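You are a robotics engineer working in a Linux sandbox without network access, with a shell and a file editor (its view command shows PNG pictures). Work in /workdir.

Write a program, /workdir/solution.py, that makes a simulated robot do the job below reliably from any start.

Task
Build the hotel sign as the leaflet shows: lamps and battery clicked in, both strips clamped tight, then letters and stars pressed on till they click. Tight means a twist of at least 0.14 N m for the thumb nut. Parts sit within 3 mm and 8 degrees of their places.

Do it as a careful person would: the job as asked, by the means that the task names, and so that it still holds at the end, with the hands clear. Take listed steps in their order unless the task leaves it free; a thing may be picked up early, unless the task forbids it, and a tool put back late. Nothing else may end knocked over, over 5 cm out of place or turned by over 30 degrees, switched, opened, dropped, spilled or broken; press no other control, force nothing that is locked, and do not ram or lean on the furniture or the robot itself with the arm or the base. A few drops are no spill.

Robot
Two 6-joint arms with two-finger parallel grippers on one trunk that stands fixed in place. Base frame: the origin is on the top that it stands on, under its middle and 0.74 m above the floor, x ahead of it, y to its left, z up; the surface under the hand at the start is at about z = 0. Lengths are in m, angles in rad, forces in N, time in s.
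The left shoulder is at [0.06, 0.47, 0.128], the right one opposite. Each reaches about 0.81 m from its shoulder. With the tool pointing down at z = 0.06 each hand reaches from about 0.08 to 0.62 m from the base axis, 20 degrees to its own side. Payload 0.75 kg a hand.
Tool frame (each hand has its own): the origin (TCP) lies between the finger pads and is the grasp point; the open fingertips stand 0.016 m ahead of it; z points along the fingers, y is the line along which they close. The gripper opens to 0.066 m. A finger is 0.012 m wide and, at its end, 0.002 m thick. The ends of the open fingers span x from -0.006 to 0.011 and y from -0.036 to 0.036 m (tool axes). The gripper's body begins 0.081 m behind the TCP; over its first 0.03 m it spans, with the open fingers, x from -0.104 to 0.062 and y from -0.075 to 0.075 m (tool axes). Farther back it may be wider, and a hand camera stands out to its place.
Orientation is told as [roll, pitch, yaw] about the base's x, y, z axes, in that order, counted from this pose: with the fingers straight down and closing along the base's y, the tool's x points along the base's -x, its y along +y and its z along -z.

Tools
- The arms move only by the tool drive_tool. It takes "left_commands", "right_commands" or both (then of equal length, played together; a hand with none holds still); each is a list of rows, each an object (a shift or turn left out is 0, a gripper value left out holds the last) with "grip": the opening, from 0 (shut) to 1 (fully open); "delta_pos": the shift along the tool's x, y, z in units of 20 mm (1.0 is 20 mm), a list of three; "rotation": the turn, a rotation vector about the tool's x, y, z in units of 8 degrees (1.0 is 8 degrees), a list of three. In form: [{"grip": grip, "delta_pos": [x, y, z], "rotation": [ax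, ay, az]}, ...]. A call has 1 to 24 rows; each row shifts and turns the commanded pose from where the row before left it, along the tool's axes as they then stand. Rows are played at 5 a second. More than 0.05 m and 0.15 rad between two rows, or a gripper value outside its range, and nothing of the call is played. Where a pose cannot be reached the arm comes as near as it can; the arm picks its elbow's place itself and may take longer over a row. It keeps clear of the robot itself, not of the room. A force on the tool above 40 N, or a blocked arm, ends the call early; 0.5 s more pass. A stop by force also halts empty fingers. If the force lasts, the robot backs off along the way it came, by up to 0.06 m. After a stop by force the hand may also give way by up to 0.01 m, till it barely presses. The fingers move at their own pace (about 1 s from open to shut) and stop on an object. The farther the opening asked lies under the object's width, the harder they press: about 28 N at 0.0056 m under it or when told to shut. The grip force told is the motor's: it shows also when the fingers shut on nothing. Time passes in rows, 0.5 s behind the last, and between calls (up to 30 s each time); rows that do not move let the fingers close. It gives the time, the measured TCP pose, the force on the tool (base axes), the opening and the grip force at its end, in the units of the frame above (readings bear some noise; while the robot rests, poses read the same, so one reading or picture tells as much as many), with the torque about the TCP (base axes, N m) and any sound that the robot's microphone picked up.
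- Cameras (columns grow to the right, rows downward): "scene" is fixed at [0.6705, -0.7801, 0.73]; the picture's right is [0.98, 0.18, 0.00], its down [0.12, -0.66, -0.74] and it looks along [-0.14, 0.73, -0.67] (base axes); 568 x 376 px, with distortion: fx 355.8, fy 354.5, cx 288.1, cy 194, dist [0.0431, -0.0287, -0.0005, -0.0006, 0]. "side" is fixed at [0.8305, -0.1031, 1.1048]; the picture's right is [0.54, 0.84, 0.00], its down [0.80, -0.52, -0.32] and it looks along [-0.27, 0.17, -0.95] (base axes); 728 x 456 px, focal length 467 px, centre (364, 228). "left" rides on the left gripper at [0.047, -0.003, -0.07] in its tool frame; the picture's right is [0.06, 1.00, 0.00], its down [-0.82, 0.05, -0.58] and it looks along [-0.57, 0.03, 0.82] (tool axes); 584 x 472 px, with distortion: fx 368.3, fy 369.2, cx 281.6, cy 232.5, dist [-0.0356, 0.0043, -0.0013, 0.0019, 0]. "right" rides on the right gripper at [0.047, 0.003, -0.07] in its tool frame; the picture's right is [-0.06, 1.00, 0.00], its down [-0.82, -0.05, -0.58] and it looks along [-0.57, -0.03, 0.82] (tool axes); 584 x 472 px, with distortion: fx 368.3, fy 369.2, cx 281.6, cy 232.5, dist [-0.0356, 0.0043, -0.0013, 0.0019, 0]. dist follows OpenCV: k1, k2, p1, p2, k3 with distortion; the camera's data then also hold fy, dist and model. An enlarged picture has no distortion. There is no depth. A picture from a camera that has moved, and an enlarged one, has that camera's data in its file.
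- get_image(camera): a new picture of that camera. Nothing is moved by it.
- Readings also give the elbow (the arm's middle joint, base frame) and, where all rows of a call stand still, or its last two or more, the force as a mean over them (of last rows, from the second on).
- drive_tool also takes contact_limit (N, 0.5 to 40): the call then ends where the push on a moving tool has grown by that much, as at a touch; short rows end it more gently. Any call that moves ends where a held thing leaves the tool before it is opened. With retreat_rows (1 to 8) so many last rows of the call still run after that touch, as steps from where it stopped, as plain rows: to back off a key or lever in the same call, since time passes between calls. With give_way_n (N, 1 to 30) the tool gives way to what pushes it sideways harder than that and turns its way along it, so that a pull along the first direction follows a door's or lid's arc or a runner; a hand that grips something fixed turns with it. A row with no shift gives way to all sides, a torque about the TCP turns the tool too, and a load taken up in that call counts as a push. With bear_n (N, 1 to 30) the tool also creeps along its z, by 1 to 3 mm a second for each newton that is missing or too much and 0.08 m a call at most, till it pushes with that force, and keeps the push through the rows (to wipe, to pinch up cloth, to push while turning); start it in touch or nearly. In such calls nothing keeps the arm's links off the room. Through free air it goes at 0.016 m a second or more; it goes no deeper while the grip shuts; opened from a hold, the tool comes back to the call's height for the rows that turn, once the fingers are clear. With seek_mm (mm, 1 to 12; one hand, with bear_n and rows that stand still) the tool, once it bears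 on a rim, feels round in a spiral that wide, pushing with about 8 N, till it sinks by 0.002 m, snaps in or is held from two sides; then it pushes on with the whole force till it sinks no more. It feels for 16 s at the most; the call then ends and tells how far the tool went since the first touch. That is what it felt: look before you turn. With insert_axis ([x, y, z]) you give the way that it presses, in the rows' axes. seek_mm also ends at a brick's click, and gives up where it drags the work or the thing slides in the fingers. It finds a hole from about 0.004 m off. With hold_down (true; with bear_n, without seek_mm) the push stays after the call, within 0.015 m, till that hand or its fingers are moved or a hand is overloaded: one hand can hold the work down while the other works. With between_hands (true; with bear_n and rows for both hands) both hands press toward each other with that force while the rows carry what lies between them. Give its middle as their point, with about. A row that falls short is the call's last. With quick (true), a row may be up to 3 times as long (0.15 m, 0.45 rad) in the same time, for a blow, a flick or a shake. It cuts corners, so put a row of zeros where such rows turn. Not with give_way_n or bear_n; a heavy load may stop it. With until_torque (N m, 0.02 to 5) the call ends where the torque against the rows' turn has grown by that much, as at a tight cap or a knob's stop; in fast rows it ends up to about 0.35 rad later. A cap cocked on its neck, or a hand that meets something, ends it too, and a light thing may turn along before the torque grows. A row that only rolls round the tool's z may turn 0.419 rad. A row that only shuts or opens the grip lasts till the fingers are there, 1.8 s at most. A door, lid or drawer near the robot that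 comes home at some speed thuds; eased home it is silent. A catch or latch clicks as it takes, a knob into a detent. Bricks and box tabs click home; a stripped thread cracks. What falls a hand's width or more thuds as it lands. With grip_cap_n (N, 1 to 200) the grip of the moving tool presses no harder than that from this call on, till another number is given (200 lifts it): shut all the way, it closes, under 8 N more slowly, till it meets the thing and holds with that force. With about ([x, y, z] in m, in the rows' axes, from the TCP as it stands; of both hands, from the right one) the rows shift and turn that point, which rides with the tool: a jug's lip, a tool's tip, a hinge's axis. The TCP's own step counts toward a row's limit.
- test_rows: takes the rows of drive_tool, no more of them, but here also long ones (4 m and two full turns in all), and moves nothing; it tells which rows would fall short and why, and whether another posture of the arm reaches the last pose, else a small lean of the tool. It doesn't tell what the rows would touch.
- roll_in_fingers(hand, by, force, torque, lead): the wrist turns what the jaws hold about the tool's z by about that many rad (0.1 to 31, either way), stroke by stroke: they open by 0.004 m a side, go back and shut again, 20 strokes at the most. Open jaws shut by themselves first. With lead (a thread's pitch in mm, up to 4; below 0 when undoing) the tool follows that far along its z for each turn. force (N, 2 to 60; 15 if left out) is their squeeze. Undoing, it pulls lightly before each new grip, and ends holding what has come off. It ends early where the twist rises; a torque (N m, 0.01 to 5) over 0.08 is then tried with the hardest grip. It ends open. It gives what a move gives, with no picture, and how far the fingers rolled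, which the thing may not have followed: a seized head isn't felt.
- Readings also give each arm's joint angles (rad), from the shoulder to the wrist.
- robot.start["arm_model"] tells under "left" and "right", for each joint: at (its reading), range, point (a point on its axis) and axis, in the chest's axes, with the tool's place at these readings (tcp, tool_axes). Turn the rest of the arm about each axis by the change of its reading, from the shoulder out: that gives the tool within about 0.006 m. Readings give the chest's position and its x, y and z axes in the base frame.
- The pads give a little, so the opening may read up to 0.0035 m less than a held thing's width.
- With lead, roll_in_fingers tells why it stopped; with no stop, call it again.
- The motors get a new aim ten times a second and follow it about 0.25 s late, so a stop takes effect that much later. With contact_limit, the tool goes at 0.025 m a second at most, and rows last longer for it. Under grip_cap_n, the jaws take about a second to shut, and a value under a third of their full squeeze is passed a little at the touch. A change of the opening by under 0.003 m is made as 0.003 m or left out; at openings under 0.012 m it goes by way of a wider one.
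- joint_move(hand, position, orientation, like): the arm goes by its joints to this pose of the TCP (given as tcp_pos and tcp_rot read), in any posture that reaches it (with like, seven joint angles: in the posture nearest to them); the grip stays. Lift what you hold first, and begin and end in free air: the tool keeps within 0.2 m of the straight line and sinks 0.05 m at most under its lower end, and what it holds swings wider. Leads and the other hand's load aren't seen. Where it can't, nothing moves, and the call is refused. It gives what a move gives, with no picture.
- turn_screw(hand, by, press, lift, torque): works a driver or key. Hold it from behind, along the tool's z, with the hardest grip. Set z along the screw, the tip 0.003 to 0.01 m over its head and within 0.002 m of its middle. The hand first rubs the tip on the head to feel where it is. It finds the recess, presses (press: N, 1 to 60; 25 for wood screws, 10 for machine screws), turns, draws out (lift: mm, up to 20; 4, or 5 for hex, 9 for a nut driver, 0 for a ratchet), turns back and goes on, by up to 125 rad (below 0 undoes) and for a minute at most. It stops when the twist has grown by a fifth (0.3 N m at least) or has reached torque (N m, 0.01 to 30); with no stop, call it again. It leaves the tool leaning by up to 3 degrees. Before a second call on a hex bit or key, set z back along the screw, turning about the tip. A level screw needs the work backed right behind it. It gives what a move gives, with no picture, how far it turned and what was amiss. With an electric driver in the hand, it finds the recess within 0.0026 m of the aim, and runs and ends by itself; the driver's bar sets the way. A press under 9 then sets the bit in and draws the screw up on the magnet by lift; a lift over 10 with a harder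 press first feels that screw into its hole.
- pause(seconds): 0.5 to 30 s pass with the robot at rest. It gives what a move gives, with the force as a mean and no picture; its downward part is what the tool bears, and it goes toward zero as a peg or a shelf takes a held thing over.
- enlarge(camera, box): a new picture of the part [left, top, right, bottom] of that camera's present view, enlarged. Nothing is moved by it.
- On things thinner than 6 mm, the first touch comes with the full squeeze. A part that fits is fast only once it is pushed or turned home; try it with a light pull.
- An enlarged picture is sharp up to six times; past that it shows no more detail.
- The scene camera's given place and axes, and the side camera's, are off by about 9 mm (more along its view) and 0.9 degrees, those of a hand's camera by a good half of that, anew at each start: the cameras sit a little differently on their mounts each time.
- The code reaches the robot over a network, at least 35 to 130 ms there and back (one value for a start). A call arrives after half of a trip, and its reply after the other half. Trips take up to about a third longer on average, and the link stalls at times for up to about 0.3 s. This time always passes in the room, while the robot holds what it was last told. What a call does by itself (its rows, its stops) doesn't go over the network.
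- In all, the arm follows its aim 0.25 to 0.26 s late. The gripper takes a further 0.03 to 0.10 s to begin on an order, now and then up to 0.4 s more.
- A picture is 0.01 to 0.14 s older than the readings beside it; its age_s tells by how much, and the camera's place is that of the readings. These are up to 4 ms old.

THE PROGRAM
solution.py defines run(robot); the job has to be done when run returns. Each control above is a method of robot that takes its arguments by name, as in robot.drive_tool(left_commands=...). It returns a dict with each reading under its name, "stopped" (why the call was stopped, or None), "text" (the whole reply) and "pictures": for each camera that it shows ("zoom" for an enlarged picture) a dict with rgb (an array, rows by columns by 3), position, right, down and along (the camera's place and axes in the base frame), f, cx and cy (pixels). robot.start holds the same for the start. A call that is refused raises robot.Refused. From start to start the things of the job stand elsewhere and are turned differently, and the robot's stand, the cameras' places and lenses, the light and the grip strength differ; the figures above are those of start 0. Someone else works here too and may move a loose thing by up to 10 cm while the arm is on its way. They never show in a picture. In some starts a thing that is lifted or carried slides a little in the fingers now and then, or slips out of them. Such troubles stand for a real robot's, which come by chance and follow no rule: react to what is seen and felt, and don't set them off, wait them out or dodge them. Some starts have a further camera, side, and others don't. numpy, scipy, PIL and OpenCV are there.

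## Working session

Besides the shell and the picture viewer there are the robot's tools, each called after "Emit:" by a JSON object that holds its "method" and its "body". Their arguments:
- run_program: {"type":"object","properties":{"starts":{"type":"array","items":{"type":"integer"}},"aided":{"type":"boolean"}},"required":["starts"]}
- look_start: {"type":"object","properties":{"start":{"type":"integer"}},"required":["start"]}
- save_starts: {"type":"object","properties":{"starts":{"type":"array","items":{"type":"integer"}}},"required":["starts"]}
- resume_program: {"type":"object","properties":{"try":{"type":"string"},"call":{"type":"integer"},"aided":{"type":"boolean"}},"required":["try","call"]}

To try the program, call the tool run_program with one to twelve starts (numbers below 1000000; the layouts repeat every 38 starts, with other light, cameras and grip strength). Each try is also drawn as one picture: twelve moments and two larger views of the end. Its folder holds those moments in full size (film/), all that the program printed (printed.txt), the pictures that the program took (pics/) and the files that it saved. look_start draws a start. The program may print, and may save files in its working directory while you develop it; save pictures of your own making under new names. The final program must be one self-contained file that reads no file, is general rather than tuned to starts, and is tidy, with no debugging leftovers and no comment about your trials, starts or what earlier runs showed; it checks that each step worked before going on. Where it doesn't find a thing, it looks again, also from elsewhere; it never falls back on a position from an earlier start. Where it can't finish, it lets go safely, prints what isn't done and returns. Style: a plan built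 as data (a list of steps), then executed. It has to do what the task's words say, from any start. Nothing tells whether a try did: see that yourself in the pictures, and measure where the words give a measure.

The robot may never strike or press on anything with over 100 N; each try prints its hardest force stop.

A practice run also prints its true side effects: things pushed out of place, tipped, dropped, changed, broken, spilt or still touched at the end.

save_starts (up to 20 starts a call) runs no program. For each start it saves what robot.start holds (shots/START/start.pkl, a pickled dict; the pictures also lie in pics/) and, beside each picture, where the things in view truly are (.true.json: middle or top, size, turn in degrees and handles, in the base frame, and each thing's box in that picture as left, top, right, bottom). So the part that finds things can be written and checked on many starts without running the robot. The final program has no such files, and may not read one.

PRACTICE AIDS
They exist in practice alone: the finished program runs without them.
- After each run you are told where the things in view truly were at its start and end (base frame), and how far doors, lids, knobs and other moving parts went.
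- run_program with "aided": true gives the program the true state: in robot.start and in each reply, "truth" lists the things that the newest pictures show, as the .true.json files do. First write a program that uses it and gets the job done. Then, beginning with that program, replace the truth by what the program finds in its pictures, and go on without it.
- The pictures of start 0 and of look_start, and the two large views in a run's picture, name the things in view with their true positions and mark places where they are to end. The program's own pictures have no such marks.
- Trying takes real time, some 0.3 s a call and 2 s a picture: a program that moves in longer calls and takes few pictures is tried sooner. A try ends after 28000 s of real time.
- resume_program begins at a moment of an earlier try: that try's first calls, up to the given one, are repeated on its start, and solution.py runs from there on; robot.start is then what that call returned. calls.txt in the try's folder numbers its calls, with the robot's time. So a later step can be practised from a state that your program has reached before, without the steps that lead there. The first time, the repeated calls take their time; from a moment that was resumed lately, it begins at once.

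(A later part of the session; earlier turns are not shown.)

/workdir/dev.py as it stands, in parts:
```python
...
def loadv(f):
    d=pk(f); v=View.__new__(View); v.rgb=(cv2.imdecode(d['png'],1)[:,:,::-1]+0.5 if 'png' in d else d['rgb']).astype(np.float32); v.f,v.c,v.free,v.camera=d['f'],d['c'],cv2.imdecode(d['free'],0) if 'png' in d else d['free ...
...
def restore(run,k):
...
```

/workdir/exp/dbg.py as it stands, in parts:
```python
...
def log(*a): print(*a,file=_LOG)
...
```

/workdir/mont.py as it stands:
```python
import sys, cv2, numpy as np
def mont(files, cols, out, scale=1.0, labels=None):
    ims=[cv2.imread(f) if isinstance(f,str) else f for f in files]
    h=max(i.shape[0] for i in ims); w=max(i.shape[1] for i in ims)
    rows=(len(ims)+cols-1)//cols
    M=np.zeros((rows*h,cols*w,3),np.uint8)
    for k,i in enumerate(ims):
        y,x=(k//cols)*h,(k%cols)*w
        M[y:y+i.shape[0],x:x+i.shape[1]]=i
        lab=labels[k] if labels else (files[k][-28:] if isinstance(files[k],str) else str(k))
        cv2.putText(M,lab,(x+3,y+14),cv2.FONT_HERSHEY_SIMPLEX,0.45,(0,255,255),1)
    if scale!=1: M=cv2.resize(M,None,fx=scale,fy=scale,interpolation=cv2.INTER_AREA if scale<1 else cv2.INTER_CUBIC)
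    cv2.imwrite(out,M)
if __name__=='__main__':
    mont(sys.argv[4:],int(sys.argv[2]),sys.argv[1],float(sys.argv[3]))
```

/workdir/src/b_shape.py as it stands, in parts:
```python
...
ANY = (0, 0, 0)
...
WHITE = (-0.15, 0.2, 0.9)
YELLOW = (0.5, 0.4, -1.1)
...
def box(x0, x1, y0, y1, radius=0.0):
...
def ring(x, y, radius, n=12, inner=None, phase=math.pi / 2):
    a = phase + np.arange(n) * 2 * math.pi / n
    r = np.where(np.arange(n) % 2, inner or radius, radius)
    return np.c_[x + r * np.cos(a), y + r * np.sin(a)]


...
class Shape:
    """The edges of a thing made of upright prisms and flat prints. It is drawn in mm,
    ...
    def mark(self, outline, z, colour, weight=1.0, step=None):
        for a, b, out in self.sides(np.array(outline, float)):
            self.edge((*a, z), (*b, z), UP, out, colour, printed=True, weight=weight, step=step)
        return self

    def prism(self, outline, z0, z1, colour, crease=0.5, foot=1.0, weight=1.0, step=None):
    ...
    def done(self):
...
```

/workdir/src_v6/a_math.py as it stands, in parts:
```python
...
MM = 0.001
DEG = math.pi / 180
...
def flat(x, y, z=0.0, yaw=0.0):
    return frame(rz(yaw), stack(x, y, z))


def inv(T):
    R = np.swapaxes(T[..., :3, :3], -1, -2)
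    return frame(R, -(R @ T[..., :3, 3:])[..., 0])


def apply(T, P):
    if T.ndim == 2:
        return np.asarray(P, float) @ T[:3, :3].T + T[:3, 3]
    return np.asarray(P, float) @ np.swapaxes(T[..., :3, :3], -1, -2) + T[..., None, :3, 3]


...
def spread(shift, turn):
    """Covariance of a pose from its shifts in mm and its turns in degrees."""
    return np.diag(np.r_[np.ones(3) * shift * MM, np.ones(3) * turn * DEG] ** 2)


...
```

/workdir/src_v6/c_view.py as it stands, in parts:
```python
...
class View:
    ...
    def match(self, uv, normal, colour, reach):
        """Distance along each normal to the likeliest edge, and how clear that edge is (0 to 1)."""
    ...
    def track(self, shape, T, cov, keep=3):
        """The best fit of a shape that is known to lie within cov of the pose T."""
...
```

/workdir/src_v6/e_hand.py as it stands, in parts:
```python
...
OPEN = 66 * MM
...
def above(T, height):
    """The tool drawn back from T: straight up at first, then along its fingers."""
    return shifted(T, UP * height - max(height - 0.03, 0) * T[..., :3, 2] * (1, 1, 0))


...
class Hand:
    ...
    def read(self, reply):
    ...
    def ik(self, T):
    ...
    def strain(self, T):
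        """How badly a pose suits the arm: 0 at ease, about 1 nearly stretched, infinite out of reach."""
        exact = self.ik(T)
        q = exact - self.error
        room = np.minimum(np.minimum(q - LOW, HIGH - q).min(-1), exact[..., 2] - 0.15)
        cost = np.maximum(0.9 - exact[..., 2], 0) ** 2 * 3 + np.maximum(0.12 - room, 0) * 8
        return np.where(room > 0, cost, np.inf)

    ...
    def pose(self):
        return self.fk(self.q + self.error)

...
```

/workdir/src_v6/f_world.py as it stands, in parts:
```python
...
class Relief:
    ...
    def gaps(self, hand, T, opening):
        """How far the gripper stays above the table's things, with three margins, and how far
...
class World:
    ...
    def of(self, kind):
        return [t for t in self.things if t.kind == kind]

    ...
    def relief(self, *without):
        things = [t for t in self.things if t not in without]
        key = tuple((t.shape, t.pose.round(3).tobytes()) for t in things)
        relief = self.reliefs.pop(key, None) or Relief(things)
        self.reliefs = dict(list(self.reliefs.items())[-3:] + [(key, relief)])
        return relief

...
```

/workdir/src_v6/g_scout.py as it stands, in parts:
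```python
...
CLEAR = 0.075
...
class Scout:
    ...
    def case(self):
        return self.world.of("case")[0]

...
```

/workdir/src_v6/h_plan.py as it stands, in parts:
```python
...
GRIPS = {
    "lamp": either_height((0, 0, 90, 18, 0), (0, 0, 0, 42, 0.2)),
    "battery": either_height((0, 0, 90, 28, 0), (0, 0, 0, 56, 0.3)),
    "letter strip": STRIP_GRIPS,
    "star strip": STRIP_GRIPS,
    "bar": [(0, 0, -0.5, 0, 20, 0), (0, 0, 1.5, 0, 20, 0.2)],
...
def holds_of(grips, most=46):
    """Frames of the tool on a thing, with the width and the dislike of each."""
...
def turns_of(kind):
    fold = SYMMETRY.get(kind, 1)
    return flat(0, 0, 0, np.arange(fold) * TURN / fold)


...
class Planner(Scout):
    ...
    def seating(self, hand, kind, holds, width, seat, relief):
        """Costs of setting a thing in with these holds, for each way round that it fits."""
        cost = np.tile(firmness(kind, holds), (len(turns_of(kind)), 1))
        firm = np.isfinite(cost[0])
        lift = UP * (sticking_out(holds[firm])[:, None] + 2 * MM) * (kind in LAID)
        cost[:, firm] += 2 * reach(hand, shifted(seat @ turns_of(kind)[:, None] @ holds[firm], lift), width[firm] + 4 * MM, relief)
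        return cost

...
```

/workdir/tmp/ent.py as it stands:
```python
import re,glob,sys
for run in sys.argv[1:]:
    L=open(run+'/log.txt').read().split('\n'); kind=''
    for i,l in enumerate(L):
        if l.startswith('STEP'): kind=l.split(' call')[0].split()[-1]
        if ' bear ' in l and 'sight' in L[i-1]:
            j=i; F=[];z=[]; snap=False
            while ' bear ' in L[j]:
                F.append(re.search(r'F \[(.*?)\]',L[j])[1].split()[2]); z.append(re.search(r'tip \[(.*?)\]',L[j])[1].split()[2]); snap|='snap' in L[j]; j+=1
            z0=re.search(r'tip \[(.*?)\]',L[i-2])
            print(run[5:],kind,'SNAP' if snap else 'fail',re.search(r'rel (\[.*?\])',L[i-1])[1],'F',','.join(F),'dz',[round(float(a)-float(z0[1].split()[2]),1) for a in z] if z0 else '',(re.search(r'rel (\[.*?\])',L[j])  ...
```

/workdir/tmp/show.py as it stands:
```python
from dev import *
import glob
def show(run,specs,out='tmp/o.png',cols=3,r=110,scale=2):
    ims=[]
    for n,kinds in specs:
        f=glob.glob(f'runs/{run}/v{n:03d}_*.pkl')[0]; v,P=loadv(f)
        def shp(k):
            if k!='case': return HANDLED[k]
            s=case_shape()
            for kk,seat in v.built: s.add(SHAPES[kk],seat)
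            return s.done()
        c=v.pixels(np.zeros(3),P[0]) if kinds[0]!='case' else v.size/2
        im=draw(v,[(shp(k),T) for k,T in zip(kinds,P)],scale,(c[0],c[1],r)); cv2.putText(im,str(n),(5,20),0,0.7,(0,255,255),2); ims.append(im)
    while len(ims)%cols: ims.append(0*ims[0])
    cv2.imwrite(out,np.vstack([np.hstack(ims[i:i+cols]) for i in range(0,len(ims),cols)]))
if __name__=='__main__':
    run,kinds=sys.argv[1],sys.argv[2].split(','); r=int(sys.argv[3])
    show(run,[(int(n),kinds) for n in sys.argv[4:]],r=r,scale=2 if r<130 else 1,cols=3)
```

View /workdir/tmp/o.png

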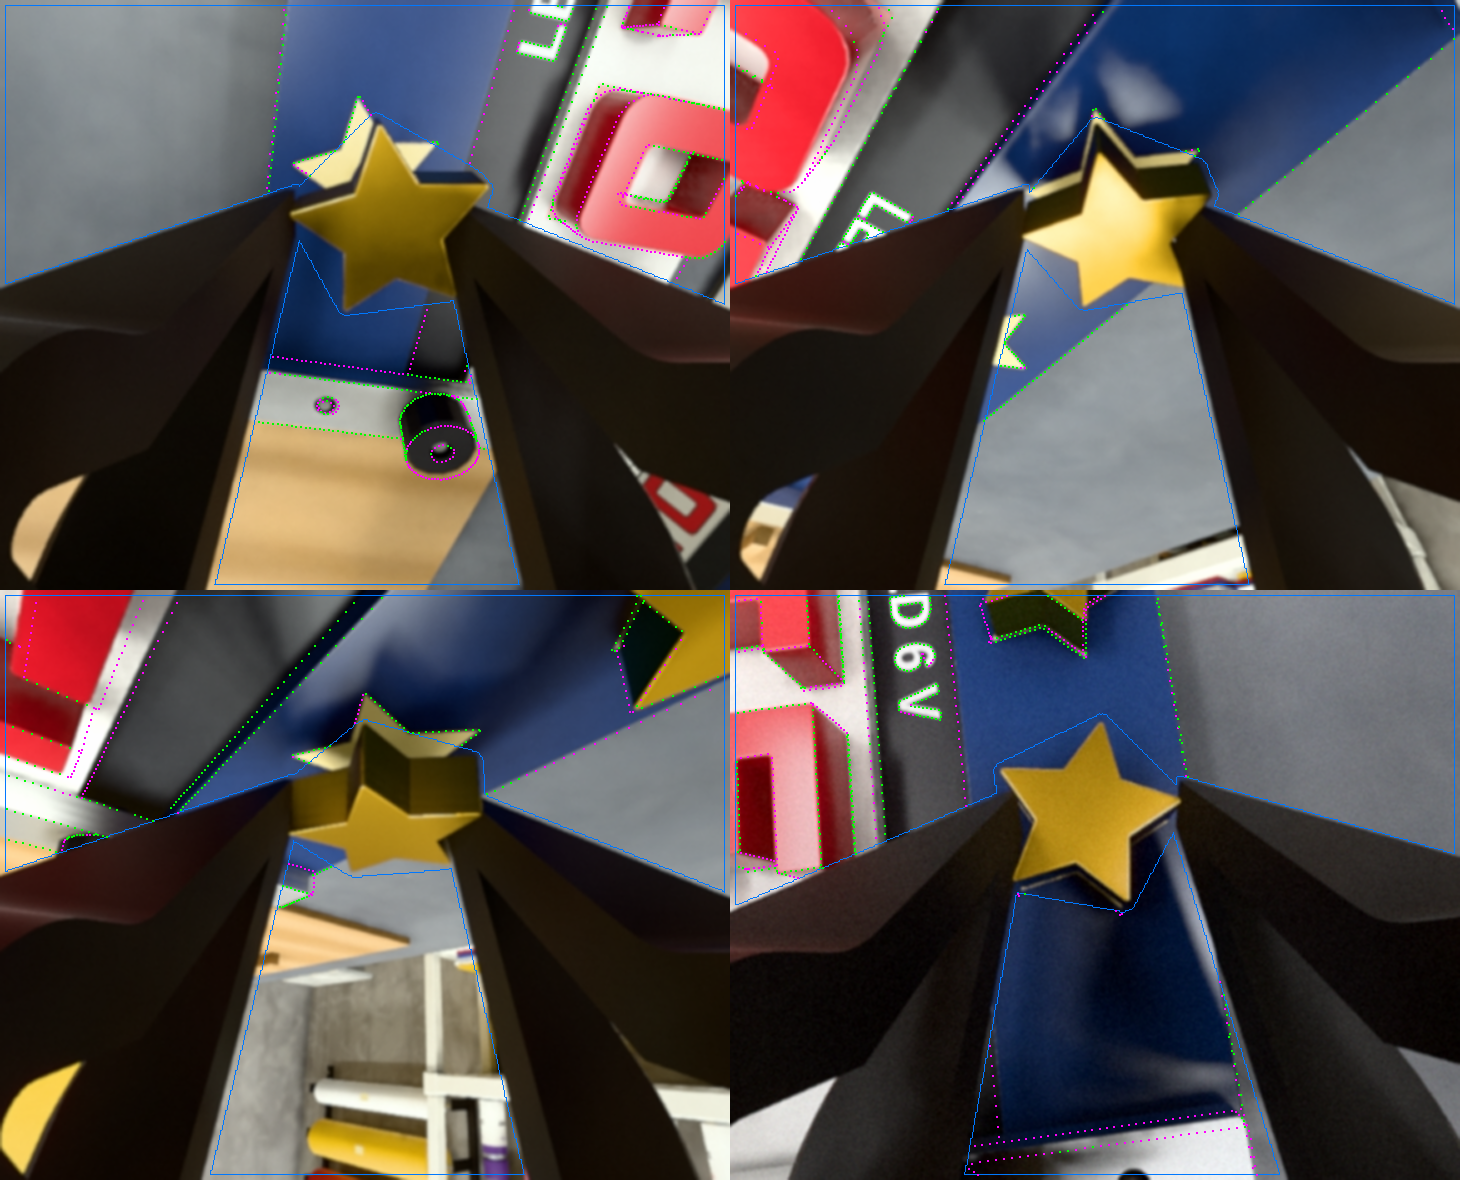

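```bash
cd /workdir; python3 tmp/ent.py runs/024_start27 runs/024_start5 runs/023_start27 runs/023_start5 | cut -c1-200; grep "onward.*SEAT" runs/024_*/log.txt runs/023_*/log.txt| sed 's/.*SEAT//' | cut -c1-80 | tr '\n' ';'
```

```text
024_start27 lamp SNAP [-0.  -0.4  5.2 -0.6 -0.6 -0.1] F 9.5,13.8,3.9 dz [-0.1, -4.6, -4.5] 
024_start27 lamp SNAP [ 0.  -0.1  5.1  0.5  0.9  0.1] F 10.5,14.4,20.2,3.9 dz [-1.0, -2.0, -6.3, -6.1] 
024_start27 lamp SNAP [ 0.   0.   5.4  0.3  0.9 -0.3] F 9.9,14.6,23.,1.5 dz [-0.9, -2.5, -5.2, -5.1] 
024_start27 H fail [ 0.5  0.2  4.7  0.3 -0.3  0.2] F 8.5,16.5,23.7,1.3 dz [0.3, 0.3, 0.3, -4.8] [ 0.2 -0.3 -0.3  0.5  1.   0.1]
024_start27 O SNAP [ 0.4  0.4  4.9  2.3 -1.6 -0.4] F 3.7,15.8,29.4,31.9,36.7,6.7 dz [-1.7, -3.2, -3.9, -3.8, -5.3, -3.6] 
024_start27 E SNAP [-0.2 -0.1  2.2  1.  -0.6 -0.1] F 9.5,19.6,23.6,26.9,8.7 dz [-2.2, -2.5, -2.4, -2.9, -3.5] 
024_start27 L SNAP [ 0.1  0.4  3.4  1.5 -0.5  0.5] F 7.1,24.3,1.6 dz [-5.6, -6.6, -7.0] 
024_start27 star SNAP [-0.2 -0.3  5.7  0.3  1.2  0.2] F 4.3,22.3,28.1,2.6 dz [-3.8, -4.2, -5.5, -5.7] 
024_start27 star fail [ 0.9 -0.6  4.8 -1.1 -0.8  0. ] F 9.7,19.2,26.4,33.6,35.8,1.9 dz [-2.7, -3.6, -7.5, -8.3, -8.1, -8.4] 
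024_start5 lamp SNAP [-0.6 -0.1  6.1 -0.3 -0.2 -0.3] F 11.3,12.7,4.7 dz [0.1, -3.2, -3.8] 
024_start5 lamp fail [-1.   0.4  7.8 -0.1 -0.3 -0.3] F 12.4,17.2,25.5,6.3 dz [0.0, -0.1, -0.3, -0.8] [-0.9  0.5  7.8 -0.2 -0.4 -0.4]
024_start5 lamp SNAP [ 0.3 -1.1  5.7 -1.6 -0.4 -0.1] F 9.9,15.2,3.6 dz [-2.8, -7.3, -7.8] 
024_start5 lamp fail [ 1.2  0.2  8.2  0.4  0.5 -0.2] F 9.8,19.9,22.6,7.1 dz [-0.2, 0.6, 0.6, 0.7] [ 1.2  0.2  8.3  0.5  0.7 -0.1]
024_start5 lamp fail [ 1.1 -0.4  8.4  0.7  0.5 -0.1] F 10.5,17.1,25.3,8.9 dz [0.2, -0.1, -0.8, 0.5] [ 0.3 -0.4  8.4  0.8  0.5  0. ]
024_start5 lamp fail [ 1.3 -0.4  8.2  0.4  0.5 -0. ] F 12.7,14.3,26.5,2.2 dz [1.1, 0.7, 0.7, 0.3] [ 1.  -0.4  8.1  0.4  0.7  0.1]
024_start5 lamp fail [ 1.3 -0.1  8.2 -0.1  0.5 -0.1] F 12.1,16.5,24.4,7.4 dz [-0.1, -0.2, -0.9, -0.1] [ 1.1 -0.1  8.2 -0.1  0.3  0.1]
024_start5 lamp fail [ 1.4 -0.2  8.4  0.5  0.4 -0.2] F 14.8,18.7,22.6,9.6 dz [0.8, 1.5, 1.0, 1.4] [ 2.4 -0.3  8.2  0.4  0.6 -0.2]
024_start5 lamp fail [ 0.3 -0.3  8.5  0.6  0.5  0. ] F 11.7,18.3,26.4,4.6 dz [-1.9, -2.1, -2.4, -2.0] [ 1.  -0.3  8.3  0.6  0.7  0.1]
024_start5 lamp fail [-1.  -0.4  8.5 -0.1 -0.5  0.1] F 17.1,17.8,24.8,6.9 dz [-1.0, 0.1, -0.2, -0.3] [-1.2 -0.4  8.5 -0.2 -0.6  0.2]
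024_start5 lamp fail [-0.4  0.   8.5 -0.2 -0.4  0.1] F 12.8,18.6,30.7,29.1,4.5 dz [-0.3, -1.0, -1.5, -0.8, -0.4] [-0.4  0.1  8.5 -0.4 -0.7  0.1]
024_start5 lamp fail [-1.2  0.5  8.3 -0.1 -0.5  0.1] F 12.4,22.2,25.2,28.6,39.5,4.7 dz [-0.9, -0.1, -0.9, -1.6, -0.4, -0.2] [-1.1  0.3  8.4 -0.3 -0.7  0.2]
023_start27 lamp SNAP [-0.3  0.4  5.5 -0.3  1.1 -0.2] F 9.6,16.,1.4 dz [-1.7, -4.4, -4.0] [-0.3 -0.3  0.3 -1.7  2.7 -0.8]
023_start27 lamp SNAP [-0.3  0.2  5.5  1.5  0.5  0.1] F 8.7,16.6,20.5,5.8 dz [-1.3, -2.5, -6.5, -6.5] [-0.4 -0.   0.4  1.2  1.1 -0.3]
023_start27 lamp SNAP [-0.  -1.   6.7 -0.8  0.1  0.3] F 11.1,15.7,25.2,1.2 dz [-1.2, -4.8, -6.4, -6.4] [ 0.1  0.2  0.3 -0.4  0.1  0.1]
023_start27 lamp fail [ 0.3 -0.3  5.  -0.1 -1.1  0.1] F 11.9,18.9,23.4,31.5,2.7,3.1 dz [0.7, -0.2, -1.4, -4.1, -3.4, -3.2] [ 0.5  0.3  1.   2.9 -4.9 -1.1]
023_start27 lamp SNAP [ 0.3 -0.6  5.3  1.1 -0.8  0.1] F 10.,18.7,21.7,9.5 dz [-1.0, -2.3, -5.7, -4.8] [ 0.5  0.1  0.5  1.3 -2.7 -0.6]
023_start27 battery SNAP [-0.3  0.2  4.6  0.5  0.7  0.1] F 8.2,17.4,3. dz [0.0, -4.2, -5.2] [-0.3 -0.2 -0.6  1.7  0.7  0.3]
023_start5 lamp SNAP [-0.1 -0.   5.6  0.4 -0.9 -0.1] F 8.5,14.4,24.8,-0. dz [-2.4, -4.9, -6.2, -6.2] [ 0.2 -0.1  0.3  0.8 -0.4 -0. ]
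023_start5 lamp SNAP [ 0.1 -0.6  5.5  0.3  0.3  0.3] F 12.5,16.6,5. dz [-1.0, -4.9, -4.8] [ 0.1 -0.4 -0.1 -0.5 -0.2 -0.1]
023_start5 lamp SNAP [-0.1  0.3  5.  -0.2 -0.2  0.2] F 10.3,20.9,24.3,4.6 dz [-0.4, -2.2, -5.6, -5.4] [-0.2  0.3 -0.3  2.9  1.3 -0.9]
023_start5 lamp SNAP [-0.3  0.6  5.5  0.2 -0.  -0. ] F 10.,18.7,21.6,4.3 dz [-0.6, -3.0, -6.4, -6.0] [-0.6  0.1 -0.4  2.7  1.6 -1. ]
023_start5 battery fail [-0.2  0.5  4.5  0.2 -0.2 -0.1] F 13.3,17.8,24.4,35.5,2.9,4.9 dz [-0.7, -2.5, -4.1, -4.0, -3.9, -3.2] [ 0.   0.4  0.3  3.8 -1.6  0.7]
023_start5 battery SNAP [-0.2  0.7  6.9 -0.3  0.6 -0.4] F 7.9,16.8,23.4,7.1 dz [-3.3, -5.7, -9.3, -8.9] [-0.1 -0.1 -1.   0.9  0.4  0.4]
', 'lean', 26, 'elbow 0.91') tip [ 1.  -0.   6.7] firm [0.];', 'lean', 7, 'elbow 0.96') tip [-1.2  0.   5.5] firm [0.];', 'lean', 0, 'elbow 1.21') tip [0.7 0.  5. ] firm [0.];', 'lean', 28, 'elbow 1.03') tip [-2.2 -0.   4.3] firm [0.];', 'lean', 21, 'elbow 0.86') tip [ 0.  -1.5  6.1] firm [0.3];', 'lean', 15, 'elbow 0.75') tip [-0.8 -0.   3.1] firm [0.];', 'lean', 28, 'elbow 0.51') tip [-0.3  0.   1.5] firm [0.];', 'lean', -36, 'elbow 0.63') tip [ 0.  -0.4  4.5] firm [0.];', 'lean', 37, 'elbow 0.72') tip [ 0.1 -2.5  2. ] firm [0.];', 'lean', 37, 'elbow 0.65') tip [1.8 0.  6. ] firm [0.];', 'lean', 37, 'elbow 0.48') tip [2.  0.1 5.8] firm [0.];', 'lean', -8, 'elbow 1.20') tip [-0.1 -1.2  8.5] firm [0.3];', 'lean', 22, 'elbow 1.48') tip [-1.4  0.2  3.6] firm [0.1];', 'lean', 9, 'elbow 1.07') tip [-0.3 -0.   5.6] firm [0.];', 'lean', 15, 'elbow 1.05') tip [-11.1   0.1   4.3] firm [0.];', 'lean', 26, 'elbow 0.99') tip [-9.2  0.7  9.6] firm [0.3];', 'lean', 8, 'elbow 1.04') tip [ 2.  -2.4  4.7] firm [0.];', 'lean', -7, 'elbow 1.03') tip [ 3.3 -0.1  5.9] firm [0.];', 'lean', 16, 'elbow 0.94') tip [-2.9 -1.4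  3.8] firm [0.];', 'lean', -33, 'elbow 1.02') tip [-0.8 -2.6  5. ] firm [0.];', 'lean', 41, 'elbow 0.92') tip [ 2.9 -1.2  8.1] firm [0.];', 'lean', -15, 'elbow 0.75') tip [1.  0.  6.5] firm [0.];', 'lean', -33, 'elbow 0.66') tip [-1.4 -0.1  8.3] firm [0.];', 'lean', 27, 'elbow 0.84') tip [-0.1 -2.8  8.5] firm [0.5];', 'lean', 25, 'elbow 0.61') tip [ 0.  -0.9  5.1] firm [0.2];', 'lean', -28, 'elbow 0.72') tip [1.8 0.1 5.6] firm [0.];', 'lean', -28, 'elbow 0.69') tip [3.2 0.1 6.3] firm [0.];', 'lean', -28, 'elbow 0.65') tip [2.6 0.2 5.8] firm [0.];', 'lean', -28, 'elbow 0.54') tip [-1.5 -0.1  4.9] firm [0.];', 'lean', 22, 'elbow 0.86') tip [-0.   1.2  7. ] firm [0.2];', 'lean', 8, 'elbow 0.97') tip [-0.1 -0.9  6. ] firm [0.2];', 'lean', 0, 'elbow 1.05') tip [-2.6  0.   3.7] firm [0.];', 'lean', 33, 'elbow 0.95') tip [ 0.  -0.8  5.9] firm [0.2];', 'lean', 14, 'elbow 0.79') tip [ 0.  -0.4  5.3] firm [0.2];', 'lean', 15, 'elbow 0.66') tip [-0.2  0.   8.1] firm [0.3];', 'lean', 21, 'elbow 0.73') tip [-0.5 -0.  -0.7] firm [0.];', 'lean', 6, 'elbow 1.09') tip [0.5 0.  3.9] firm [0.];', 'lean', 16, 'elbow 0.85') tip [-1.4 -0.   7.5] firm [0.];', 'lean', 28, 'elbow 0.59') tip [2.6 0.  7. ] firm [0.];', 'lean', 23, 'elbow 0.79') tip [2.5 0.1 7.4] firm [0.];', 'lean', 25, 'elbow 0.73') tip [-1.6  0.   7.3] firm [0.];', 'lean', 14, 'elbow 0.74') tip [ 0.1 -0.1  7.8] firm [0.];', 'lean', 21, 'elbow 1.02') tip [0.2 0.  1. ] firm [0.];', 'lean', -28, 'elbow 0.69') tip [-0.4  0.   1.6] firm [0.];
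```

```bash
cd /workdir; awk '/^STEP 5/{f=1} f' runs/024_start5/log.txt | head -75 | cut -c1-200
```

```text
STEP 5 click in a lamp call 394 t 408.0 cpu 59 MB 240
  route lamp [311 191   1  -1   3] ('left', 'lean', -28, 'open', 33, 'tip', [2, 0, 7], 'elbow 1.97')
     r jump #395 t 411.6 tip [ 371.9 -448.2  221.4] dq [ -513  -883   677  -193   757 -2955] lag [ -2 -31   4  -5   1  -4] F [8.7 1.3 2.2] Mz -0.02 w 0.0 23.0  
     l jump #396 t 413.6 tip [293.8 188.1  92.4] dq [-1059   128   381   571  -621 -1660] lag [ -6  -3   9  11 -12  -9] F [ 0.3 -1.9  3.8] Mz 0.13 w 57.2 0.0  
     l grip #397 t 414.6 tip [292.2 187.6  89.3] dq [ -5   2  10   6 -12  -9] lag [-1 -5 -1  5  0  0] F [ 1.  -1.9  3.4] Mz 0.12 w 65.9 0.1  
  thing 0.99 [310.2 190.7  -0.   -0.8   0.5] change [-1.3 -0.4 -1.3 -2.4  0.1 -0.1] v124
     l glide #399 t 415.7 tip [311.3 190.   35.5] dq [  70  113   68   76 -205  -75] lag [ 2  0  4  8 -5 -6] F [ 0.5 -2.5  4.4] Mz 0.12 w 65.9 0.0  
  thing 0.95 [310.  190.5   1.4  -0.7   0.5] change [-0.2 -0.2  1.4 -0.5  0.4  0. ] v125
     l grip #401 t 417.0 tip [312.1 190.5  33.7] dq [ 3  5  0  1 -3  0] lag [-1 -5  4  7 -2 -6] F [-0.6 -0.6  2.7] Mz -0.06 w 33.1 0.0  
     l glide #402 t 418.0 tip [311.5 190.    7.9] dq [  0  61  28  65 -73 -91] lag [ 5 -4  5 -2 -8  6] F [ 0.9 -1.4  3.7] Mz 0.13 w 33.1 0.1  
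     l grip #403 t 419.1 tip [311.8 189.1   6.8] dq [  2   2   2   3 -11   0] lag [ 3 -6  3 -5  3  6] F [-0.6 -2.3  6.7] Mz 0.15 w 17.3 29.5  
     l glide #404 t 420.5 tip [294.7 189.8  76.5] dq [ -49 -183  -49 -141  203  150] lag [ -2 -35 -14  -8   8  11] F [ 0.5  1.6 -6.2] Mz -0.11 w 17.3 29.5  
  load 0.71 K [ 8.2 -0.1 19.6] v126
  onward 1.5 ([560, 42, 7, -39, 0], 'SEAT', 'lean', -28, 'elbow 0.72') tip [1.8 0.1 5.6] firm [0.]
     l jump #406 t 422.8 tip [542.9  54.9  91. ] dq [  394   721 -1168  -557   109  1411] lag [  2  -9 -14  -3  -1   2] F [-11.4   8.5  -3. ] Mz 0.02 w 17.3 29.8  
  sight 0.68 rel [-22.8  -0.9  77.9  -0.1   0.6   0.6] K [ 9.3 -0.2 20.2] case 0.82 [560.7  -3.5   0.  -39.4   0.2] v127
     l glide #408 t 424.5 tip [560.3  41.   35.5] dq [  2 148 -87  -3 -57  12] lag [  4 -16   2  -4 -18   7] F [-11.3   9.1  -0.4] Mz 0.01 w 17.3 30.2  
  sight 0.63 rel [-0.5 -0.6 22.  -0.2  0.9  0.1] K [ 9.3 -0.2 20.2] case 0.77 [560.2  -3.4   0.  -39.2   0.2] v128
     l glide #410 t 425.6 tip [561.8  41.1  29.3] dq [  0   0  26   7 -39   0] lag [  4 -41  16  -1 -18   4] F [ 7.1 -6.   1. ] Mz 0.04 w 17.3 30.4  
  sight 0.70 rel [-0.   0.6 15.2  0.2  0.5  0.1] K [ 9.5 -0.2 20. ] case 0.75 [560.2  -3.7   0.1 -39.3   0.1] v129
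     l inch #412 t 426.9 tip [560.1  40.6  22.5] dq [  0   2  18  -9 -22   8] lag [  0 -24   4   3  -8  -1] F [ 4.9 -3.2  0.2] Mz 0.02 w 17.3 30.4  
  sight 0.64 rel [-0.9 -0.7 10.3  0.1  0.5 -0.3] K [ 9.5 -0.2 19.8] case 0.74 [560.1  -4.   -0.2 -39.2   0.1] v130
     l inch #414 t 428.1 tip [560.7  41.2  23.4] dq [  0   0   0   5   0 -10] lag [  0 -22   4   4  -9  -1] F [-0.7  0.2  0.8] Mz -0.01 w 17.3 30.1  
  sight 0.68 rel [-1.1  0.2 10.1  0.2  0.6  0.2] K [ 9.6 -0.3 19.7] case 0.74 [560.1  -4.1  -0.  -39.2   0.1] v131
     l inch #416 t 429.4 tip [560.4  41.5  22.9] dq [0 0 1 0 0 5] lag [  0 -22   3  -3 -11   2] F [ 0.5 -1.  -0.1] Mz 0.0 w 17.3 30.1  
  sight 0.67 rel [-1.3  0.   9.9  0.3  0.6 -0.1] K [ 9.6 -0.3 19.7] case 0.74 [560.1  -3.8  -0.  -39.2   0.1] v132
     l inch #418 t 430.7 tip [560.3  41.1  21.6] dq [ 0  0  6 -2 -9  0] lag [  0 -22  -3  -1  -4  -6] F [ 7.3 -6.8  2.8] Mz 0.02 w 17.3 29.8  
  sight 0.64 rel [-2.8 -0.4  8.4  0.3  0.7  0.1] K [ 9.7 -0.3 19.6] case 0.75 [561.1  -4.6  -0.  -39.4   0.2] v133
     l inch #420 t 432.0 tip [561.3  40.3  23.8] dq [ 0  0 -6  0  0  0] lag [  0 -22 -12   6 -11   3] F [-8.4  7.2 -1.6] Mz 0.02 w 17.3 29.5  
  sight 0.69 rel [-1.6 -0.4 10.7  0.1  0.1  0.1] K [ 9.7 -0.3 19.6] case 0.73 [561.3  -4.8  -0.  -39.5   0.1] v134
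     l inch #422 t 433.2 tip [564.8  38.4  21.4] dq [  0   0  18   6 -45   0] lag [  0 -22  12   1 -11  -5] F [ 8.6 -5.8  6.9] Mz 0.0 w 17.3 30.0  
  sight 0.68 rel [ 2.5  0.2  8.4  0.2 -0.4  0. ] K [ 9.8 -0.3 19.5] case 0.74 [561.2  -4.7  -0.  -39.5   0.1] v135
     l inch #424 t 434.4 tip [561.8  40.3  25. ] dq [  0  -2 -16  -4  42   0] lag [  0 -20 -13  -2   0   4] F [-10.    8.7  -1.5] Mz -0.03 w 17.3 29.9  
  sight 0.66 rel [-1.4 -0.3 11.   0.1  1.1  0.1] K [ 9.8 -0.3 19.5] case 0.73 [561.2  -4.6   0.1 -39.5   0. ] v136
     l inch #426 t 435.7 tip [562.4  40.2  25.5] dq [ 0  0 -3  2  0  5] lag [  0 -22 -10   2 -11   0] F [-7.9  6.2 -0.8] Mz 0.04 w 17.3 30.0  
  sight 0.70 rel [-0.4  0.2 11.9  0.1  0.9 -0.2] K [ 9.8 -0.3 19.5] case 0.73 [561.   -4.5   0.1 -39.5   0.1] v137
     l inch #428 t 437.0 tip [564.2  39.   20.9] dq [  0   0  22   3 -41  -1] lag [  0 -22  12  -1 -13  -4] F [ 9.1 -7.1  8.1] Mz -0.03 w 17.3 30.0  
  sight 0.63 rel [ 1.2  0.2  8.2  0.4  0.5 -0.2] K [ 9.9 -0.4 19.4] case 0.73 [561.5  -4.8  -0.1 -39.5   0.1] v138
     l bear #430 t 439.1 tip [564.   39.2  20.7] dq [ 0  0  2  0 -1  0] lag [ 0 15  7 -1  6  0] F [-3.8  3.4  9.8] Mz 0.0 w 17.3 29.8  
     l bear #431 t 440.9 tip [564.6  39.1  21.5] dq [ 0  0 -2  2  0 -2] lag [ 1 41 24 -4 15  2] F [ 1.2 -0.6 19.9] Mz -0.03 w 17.3 29.6  
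     l bear #432 t 442.4 tip [564.1  38.5  21.5] dq [ 0  0  0 -5  0  3] lag [ 3 60 24 -1 26  1] F [-2.5  2.1 22.6] Mz 0.0 w 17.3 30.1  
     l bear #433 t 445.0 tip [563.9  38.7  21.6] dq [-2  0 -1  9  3 -7] lag [  1 -10  -1  -5  -1   5] F [ 6.2 -4.4  7.1] Mz -0.01 w 17.3 29.7  
  sight 0.64 rel [ 1.2  0.2  8.3  0.5  0.7 -0.1] K [ 9.9 -0.4 19.3] case 0.73 [561.1  -4.9   0.  -39.5   0. ] v139
  sight 0.63 rel [ 1.1  0.2  8.3  0.5  0.7 -0.1] K [10.  -0.4 19.3] case 0.73 [561.1  -4.9   0.  -39.5   0. ] v140
     l inch #436 t 446.6 tip [561.4  41.2  23.2] dq [  0   0 -14   0  37  -1] lag [  0 -22 -14  -8  -2   6] F [-8.7  9.4 -1.6] Mz -0.02 w 17.3 30.2  
  sight 0.64 rel [-3.3 -0.5 10.3  0.5  2.1  0. ] K [10.  -0.4 19.3] case 0.74 [562.3  -4.8  -0.1 -39.5   0.1] v141
     l inch #438 t 447.9 tip [563.5  38.9  26. ] dq [ -1   0  -4   3 -11   0] lag [  1 -22 -10   2 -10  -3] F [-4.5  2.  -0.2] Mz -0.02 w 17.3 30.4  
  sight 0.70 rel [ 0.2 -0.1 12.7  0.4  1.   0. ] K [ 9.9 -0.4 19.3] case 0.72 [561.7  -5.1   0.  -39.6   0.2] v142
     l inch #440 t 449.1 tip [564.5  38.2  21.5] dq [  0  -4  30   2 -45  -2] lag [  0 -18   6   2  -9  -3] F [ 8.6 -7.1  8.2] Mz -0.01 w 17.3 30.3  
  sight 0.63 rel [ 1.1 -0.4  8.4  0.7  0.5 -0.1] K [10.  -0.4 19.2] case 0.72 [562.1  -5.1  -0.  -39.6   0.1] v143
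     l bear #442 t 451.2 tip [564.6  38.1  21.7] dq [ 0 -3  7  0 -9  0] lag [ 0 18  2 -1 14  0] F [ 1.3 -0.9 10.5] Mz -0.05 w 17.3 29.6  
     l bear #443 t 453.0 tip [564.2  38.5  21.4] dq [ 0  2 -5  0  9 -2] lag [ 1 43  9 -2 20  2] F [-4.8  4.6 17.1] Mz -0.01 w 17.3 30.0  
     l bear #444 t 454.7 tip [564.1  38.6  20.7] dq [0 1 0 0 0 0] lag [ 3 63 25 -3 29  3] F [ 2.1 -3.1 25.3] Mz -0.01 w 17.3 29.7  
     l bear #445 t 457.3 tip [564.4  38.9  22. ] dq [ 0 -5  7  3 -7 -1] lag [ 0 -7 -4 -3  3  3] F [ 6.9 -5.7  8.9] Mz 0.02 w 17.3 30.3  
  sight 0.63 rel [ 0.3 -0.4  8.4  0.8  0.5  0. ] K [10.  -0.4 19.2] case 0.74 [562.4  -4.8   0.1 -39.6   0.1] v144
  sight 0.61 rel [ 0.3 -0.4  8.5  0.9  0.5  0.1] K [10.  -0.4 19.1] case 0.72 [562.4  -4.8   0.  -39.6   0.1] v145
     l inch #448 t 458.9 tip [563.4  41.4  23.6] dq [  0   0 -13   7  30  -2] lag [  0 -22 -13  -6  -1   5] F [-10.    8.3  -1.6] Mz 0.01 w 17.3 29.9  
  sight 0.68 rel [-1.7  1.1 10.9  1.   1.4  0.1] K [10.  -0.4 19.1] case 0.73 [562.3  -4.7  -0.1 -39.6   0. ] v146
     l inch #450 t 460.1 tip [563.8  38.   26. ] dq [  0   0  -3 -15  -9  10] lag [  0 -22 -10   4  -8  -3] F [-8.2  7.  -1.2] Mz 0.0 w 17.3 29.8  
  sight 0.63 rel [ 1.  -1.6 12.8  0.3  0.8 -0.3] K [10.  -0.4 19.1] case 0.72 [562.1  -4.5   0.  -39.5   0.2] v147
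     l inch #452 t 461.4 tip [565.7  39.2  26.9] dq [  0   0  -2  15   0 -12] lag [  0 -22  -8   0   3  -2] F [-4.6  4.9 -1.5] Mz 0.01 w 17.3 30.3  
  sight 0.71 rel [ 1.1  0.8 13.   0.7  0.7  0.2] K [10.  -0.4 19.1] case 0.72 [562.4  -4.8   0.1 -39.5   0.2] v148
     l inch #454 t 462.8 tip [564.5  39.6  25.8] dq [ 0  0  0 -3  5  7] lag [  0 -22  -8  -5   1   2] F [-2.5  0.9 -0.8] Mz -0.04 w 17.3 30.1  
  sight 0.69 rel [ 0.2  0.4 12.7  0.8  1.  -0.1] K [10.  -0.4 19.1] case 0.72 [562.3  -4.8  -0.  -39.5   0.1] v149
     l inch #456 t 464.1 tip [565.9  38.   21.3] dq [  0   0  23   0 -43  -2] lag [  0 -22  16  -5 -17  -4] F [ 8.8 -7.6  7.8] Mz -0.02 w 17.3 30.3  
  sight 0.63 rel [ 2.2 -0.2  8.3  0.9  0.4 -0.1] K [10.1 -0.4 19.1] case 0.73 [562.6  -4.8  -0.  -39.5   0.1] v150
  WEAK PRESS
     l bear #458 t 466.1 tip [565.8  37.9  20.3] dq [ 0 -1  7  0 -9  0] lag [ 0 16  2 -1 15  0] F [ 0.1 -0.6 11.6] Mz 0.01 w 17.3 30.3  
     l bear #459 t 467.9 tip [565.8  37.9  20.7] dq [ 0  1 -4  0  5  0] lag [-2 40 13 -4 18 -1] F [-4.6  4.5 17.3] Mz -0.04 w 17.3 30.3  
     l bear #460 t 470.1 tip [565.1  37.3  21.3] dq [-2  0 -3  2  5 -1] lag [  2 -10   1  -2  -3   1] F [ 0.7 -0.9  5.8] Mz 0.01 w 17.3 29.4  
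  sight 0.64 rel [ 2.  -0.2  8.3  0.9  0.7 -0.1] K [10.1 -0.4 19. ] case 0.73 [561.9  -5.4  -0.  -39.6   0. ] v151
  sight 0.64 rel [ 2.  -0.2  8.3  0.8  0.7 -0.1] K [10.1 -0.4 19. ] case 0.73 [561.9  -5.4   0.  -39.6   0. ] v152
     l inch #463 t 471.6 tip [562.6  40.   22.2] dq [  0   0 -12   0  37   0] lag [  0 -22 -17  -3   6   4] F [-7.9  7.4 -2.1] Mz -0.02 w 17.3 29.8  
  sight 0.65 rel [-3.3  0.   9.6  1.   2.2  0.2] K [10.2 -0.4 19. ] case 0.74 [562.9  -6.1  -0.1 -39.8   0.1] v153
     l inch #465 t 472.9 tip [564.4  38.6  26. ] dq [ 0  0 -9  0  0  5] lag [  0 -22  -8  -2 -15   1] F [-9.3  7.5 -1.8] Mz -0.01 w 17.3 29.8  
```

```bash
cd /workdir; PYTHONPATH=$PYTHONPATH:. python3 tmp/show.py 024_start5 lamp 115 124 125 126 127 129 150
```

```text
(no output)
```

View /workdir/tmp/o.png

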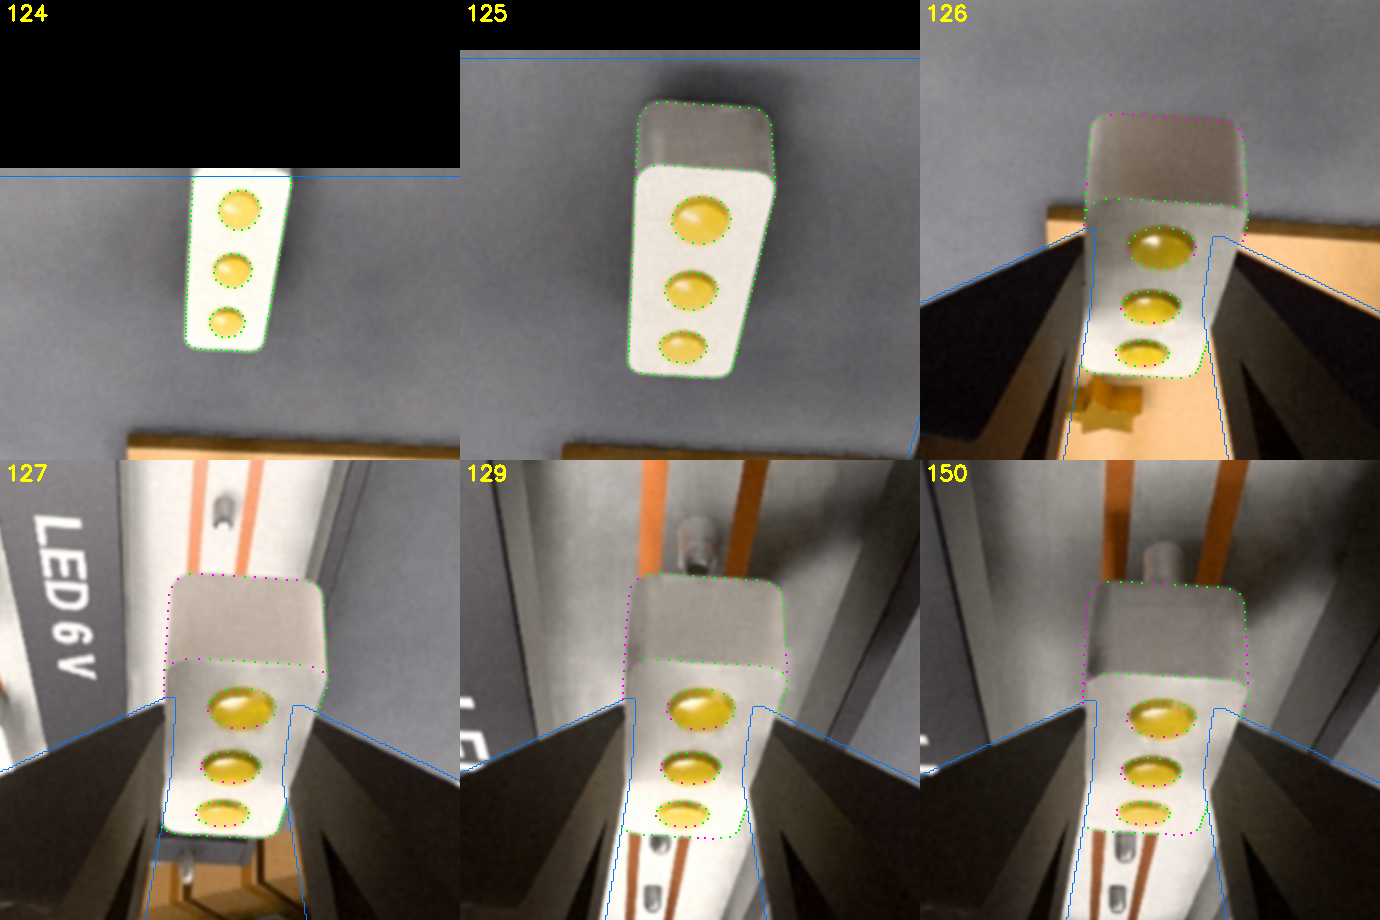

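```bash
cd /workdir; cat > tmp/c6.py <<'E'
from dev import *
import re,os
def lamp(col,lens,bev=0.0,rad=3,lr=4):
    s=Shape(1.2,bev).prism(box(-21,21,-9,9,rad),0,12,col); s.bevel=0
    for x in (-13,0,13):
        if lens: s.prism(ring(x,0,lr,16),12,12+lens,YELLOW,crease=0)
        else: s.mark(ring(x,0,lr,16),12.3,YELLOW)
    return s.done()
data=[]
for run in ('024_start5','024_start27','023_start5','023_start27','022_start5','021_start1','021_start3'):
    kind=None; prev=''
    L=open(f'runs/{run}/log.txt').read().split('\n')
    for i,l in enumerate(L):
        m=re.match(r'  route (\w+( strip)?) ',l)
        if m: kind=m[1]
        m=re.match(r'  sight .* rel \[(.*?)\].* (v\d+)$',l)
        if m and kind=='lamp' and ' bear ' in L[i-1]:
            h=float(m[1].split()[2]); f=f'runs/{run}/{m[2]}_sight.pkl'
            if os.path.exists(f) and (h>5 or h<1.5): 
                v,P=loadv(f); data.append((run,m[2],v,P,h))
print(len(data))
for name,s in dict(base=lamp(WHITE,0),any=lamp(ANY,0),lens=lamp(ANY,0.8),lens5=lamp(ANY,0.5),lens1=lamp(ANY,1.0),bev=lamp(ANY,0.8,0.1),lr=lamp(ANY,0.8,0,3,3.8)).items():
    out=[]
    for run,n,v,P,h in data:
        fit=v.track(s,P[0],spread(2,2),3)
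        out.append((fit.support,apply(inv(P[1]),fit.pose[:3,3])[2]*1000-6.9))
    out=np.array(out); up=np.array([d[-1]>5 for d in data])
    print(name,'sup %.2f'%out[:,0].mean(),'rest',out[up,1].round(1),'home',out[~up,1].round(1))
E
PYTHONPATH=$PYTHONPATH:. python3 tmp/c6.py
```

```text
31
base sup 0.76 rest [8.  7.8 8.3 8.4 8.3 8.1 8.2 8.2 8.2 8.3 8.4 8.5 8.5 8.5 8.4] home [ 0.3 -0.1 -0.2 -0.1  0.2  0.5  0.3  1.5  0.5  0.6 -0.2  0.  -0.2 -0.1 -0.2 -0.4]
any sup 0.81 rest [6.9 7.3 7.8 7.9 7.8 7.7 7.8 7.6 7.6 7.9 8.  8.2 8.2 8.1 7.9] home [ 0.3 -0.1 -0.2 -0.1  0.2  0.3  0.5  1.6  0.6  0.6 -0.2  0.1 -0.2 -0.  -0.3 -0.4]
lens sup 0.75 rest [6.8 6.6 7.6 7.9 7.8 7.6 7.7 7.6 7.5 7.8 7.9 8.  8.2 8.1 7.8] home [ 0.4 -0.1 -0.2 -0.1  0.2  0.4  0.7  1.6  0.6  0.7 -0.2  0.1 -0.2  0.1 -0.3 -0.4]
lens5 sup 0.78 rest [6.9 6.8 7.9 8.  8.  7.9 8.  7.9 7.6 8.1 8.1 8.4 8.3 8.5 8. ] home [ 0.4 -0.1 -0.2 -0.1  0.3  0.4  0.6  1.6  0.6  0.7 -0.2  0.1 -0.2 -0.  -0.3 -0.4]
lens1 sup 0.72 rest [6.8 6.6 7.4 7.9 7.8 7.1 7.3 7.5 7.5 7.9 7.9 8.  8.3 8.  7.8] home [ 0.4 -0.1 -0.2 -0.1  0.2  0.4  0.9  1.7  0.7  0.7 -0.2  0.1 -0.2  0.1 -0.3 -0.4]
bev sup 0.73 rest [7.8 7.7 8.3 8.7 8.5 8.  8.3 8.4 8.3 8.6 8.6 8.9 8.9 8.8 8.7] home [1.3 0.7 0.4 0.6 1.1 1.3 1.4 2.8 1.6 1.5 0.5 0.9 0.5 1.  0.5 0.4]
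lr sup 0.83 rest [6.9 6.7 7.8 7.9 7.8 7.7 7.9 7.6 7.5 7.8 7.9 8.2 8.1 8.1 7.8] home [ 0.3 -0.1 -0.2 -0.1  0.2  0.3  0.4  1.7  0.6  0.5 -0.2  0.1 -0.3 -0.1 -0.2 -0.4]
```

```bash
cd /workdir; cat > tmp/c7.py <<'E'
from dev import *
b=restore('024_start27',24); h=b.left
v,P=loadv('runs/024_start27/v349_load.pkl'); tool=v.camera@inv(h.mount); hold=inv(P[0])@tool
seat=b.case.pose@flat(60*MM,35*MM,27*MM); st=b.world.of('star')[0]; rel=b.world.relief(st)
print(b.seating(h,'star',hold[None],np.array([0.031]),seat,rel).ravel())
T=seat@turns_of('star')@hold
print('strain',h.strain(T),'q',h.ik(T)); print(rel.gaps(h,T,0.035)); print('above',h.strain(above(T,CLEAR)),h.ik(above(T,CLEAR)),rel.gaps(h,above(T,CLEAR),OPEN))
holds,width,_=holds_of(GRIPS['star'])
for hh in b.hands:
    c=b.seating(hh,'star',holds,width,seat,rel).min(0); 
    for k in np.argsort(c)[:40:5]: print(hh.name,round(c[k],2),math.acos(-holds[k][2,2])/DEG*np.sign(holds[k][2,0]))
E
PYTHONPATH=$PYTHONPATH:. python3 tmp/c7.py
```

```text
[inf inf inf inf inf]
strain [inf inf  0.  0. inf] q [[-0.82  1.48  0.   -0.04  2.34 -0.12]
 [-0.63  1.47  0.   -0.65  1.94 -1.32]
 [-0.68  0.89  1.09 -0.68  0.73 -2.05]
 [-1.    0.92  1.04  0.71  0.82  1.85]
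 [-1.02  1.47  0.    0.63  2.    1.13]]
([array([ 0.,  0., -0.,  0.,  0.]), array([ 0.,  0., -0.,  0.,  0.]), array([ 0.,  0., -0.,  0.,  0.])], array([-0.03, -0.02,  0.02, -0.01, -0.05]))
above [inf inf  0.  0. inf] [[-0.82  1.39  0.   -0.05  2.43 -0.12]
 [-0.6   1.36  0.   -0.67  2.04 -1.36]
 [-0.64  0.73  1.12 -0.61  0.86 -2.12]
 [-1.04  0.77  1.06  0.65  0.95  1.92]
 [-1.06  1.37  0.    0.65  2.1   1.17]] ([array([0.08, 0.08, 0.06, 0.07, 0.07]), array([0.08, 0.08, 0.06, 0.07, 0.07]), array([0.08, 0.08, 0.06, 0.07, 0.06])], array([-0.03, -0.01,  0.05,  0.01, -0.05]))
left 1.4 37.0
left 1.56 33.0
left 1.76 -33.0
left 2.04 -27.999999999999993
left 2.13 -37.0
left 2.49 -40.00000000000001
left 2.65 -33.0
left 2.66 -37.0
right 0.61 21.999999999999996
right 0.85 27.999999999999993
right 1.23 -21.999999999999996
right 1.24 -27.999999999999993
right 1.29 -27.999999999999993
right 1.34 21.999999999999996
right 1.39 37.0
right 1.4 -21.999999999999996
```

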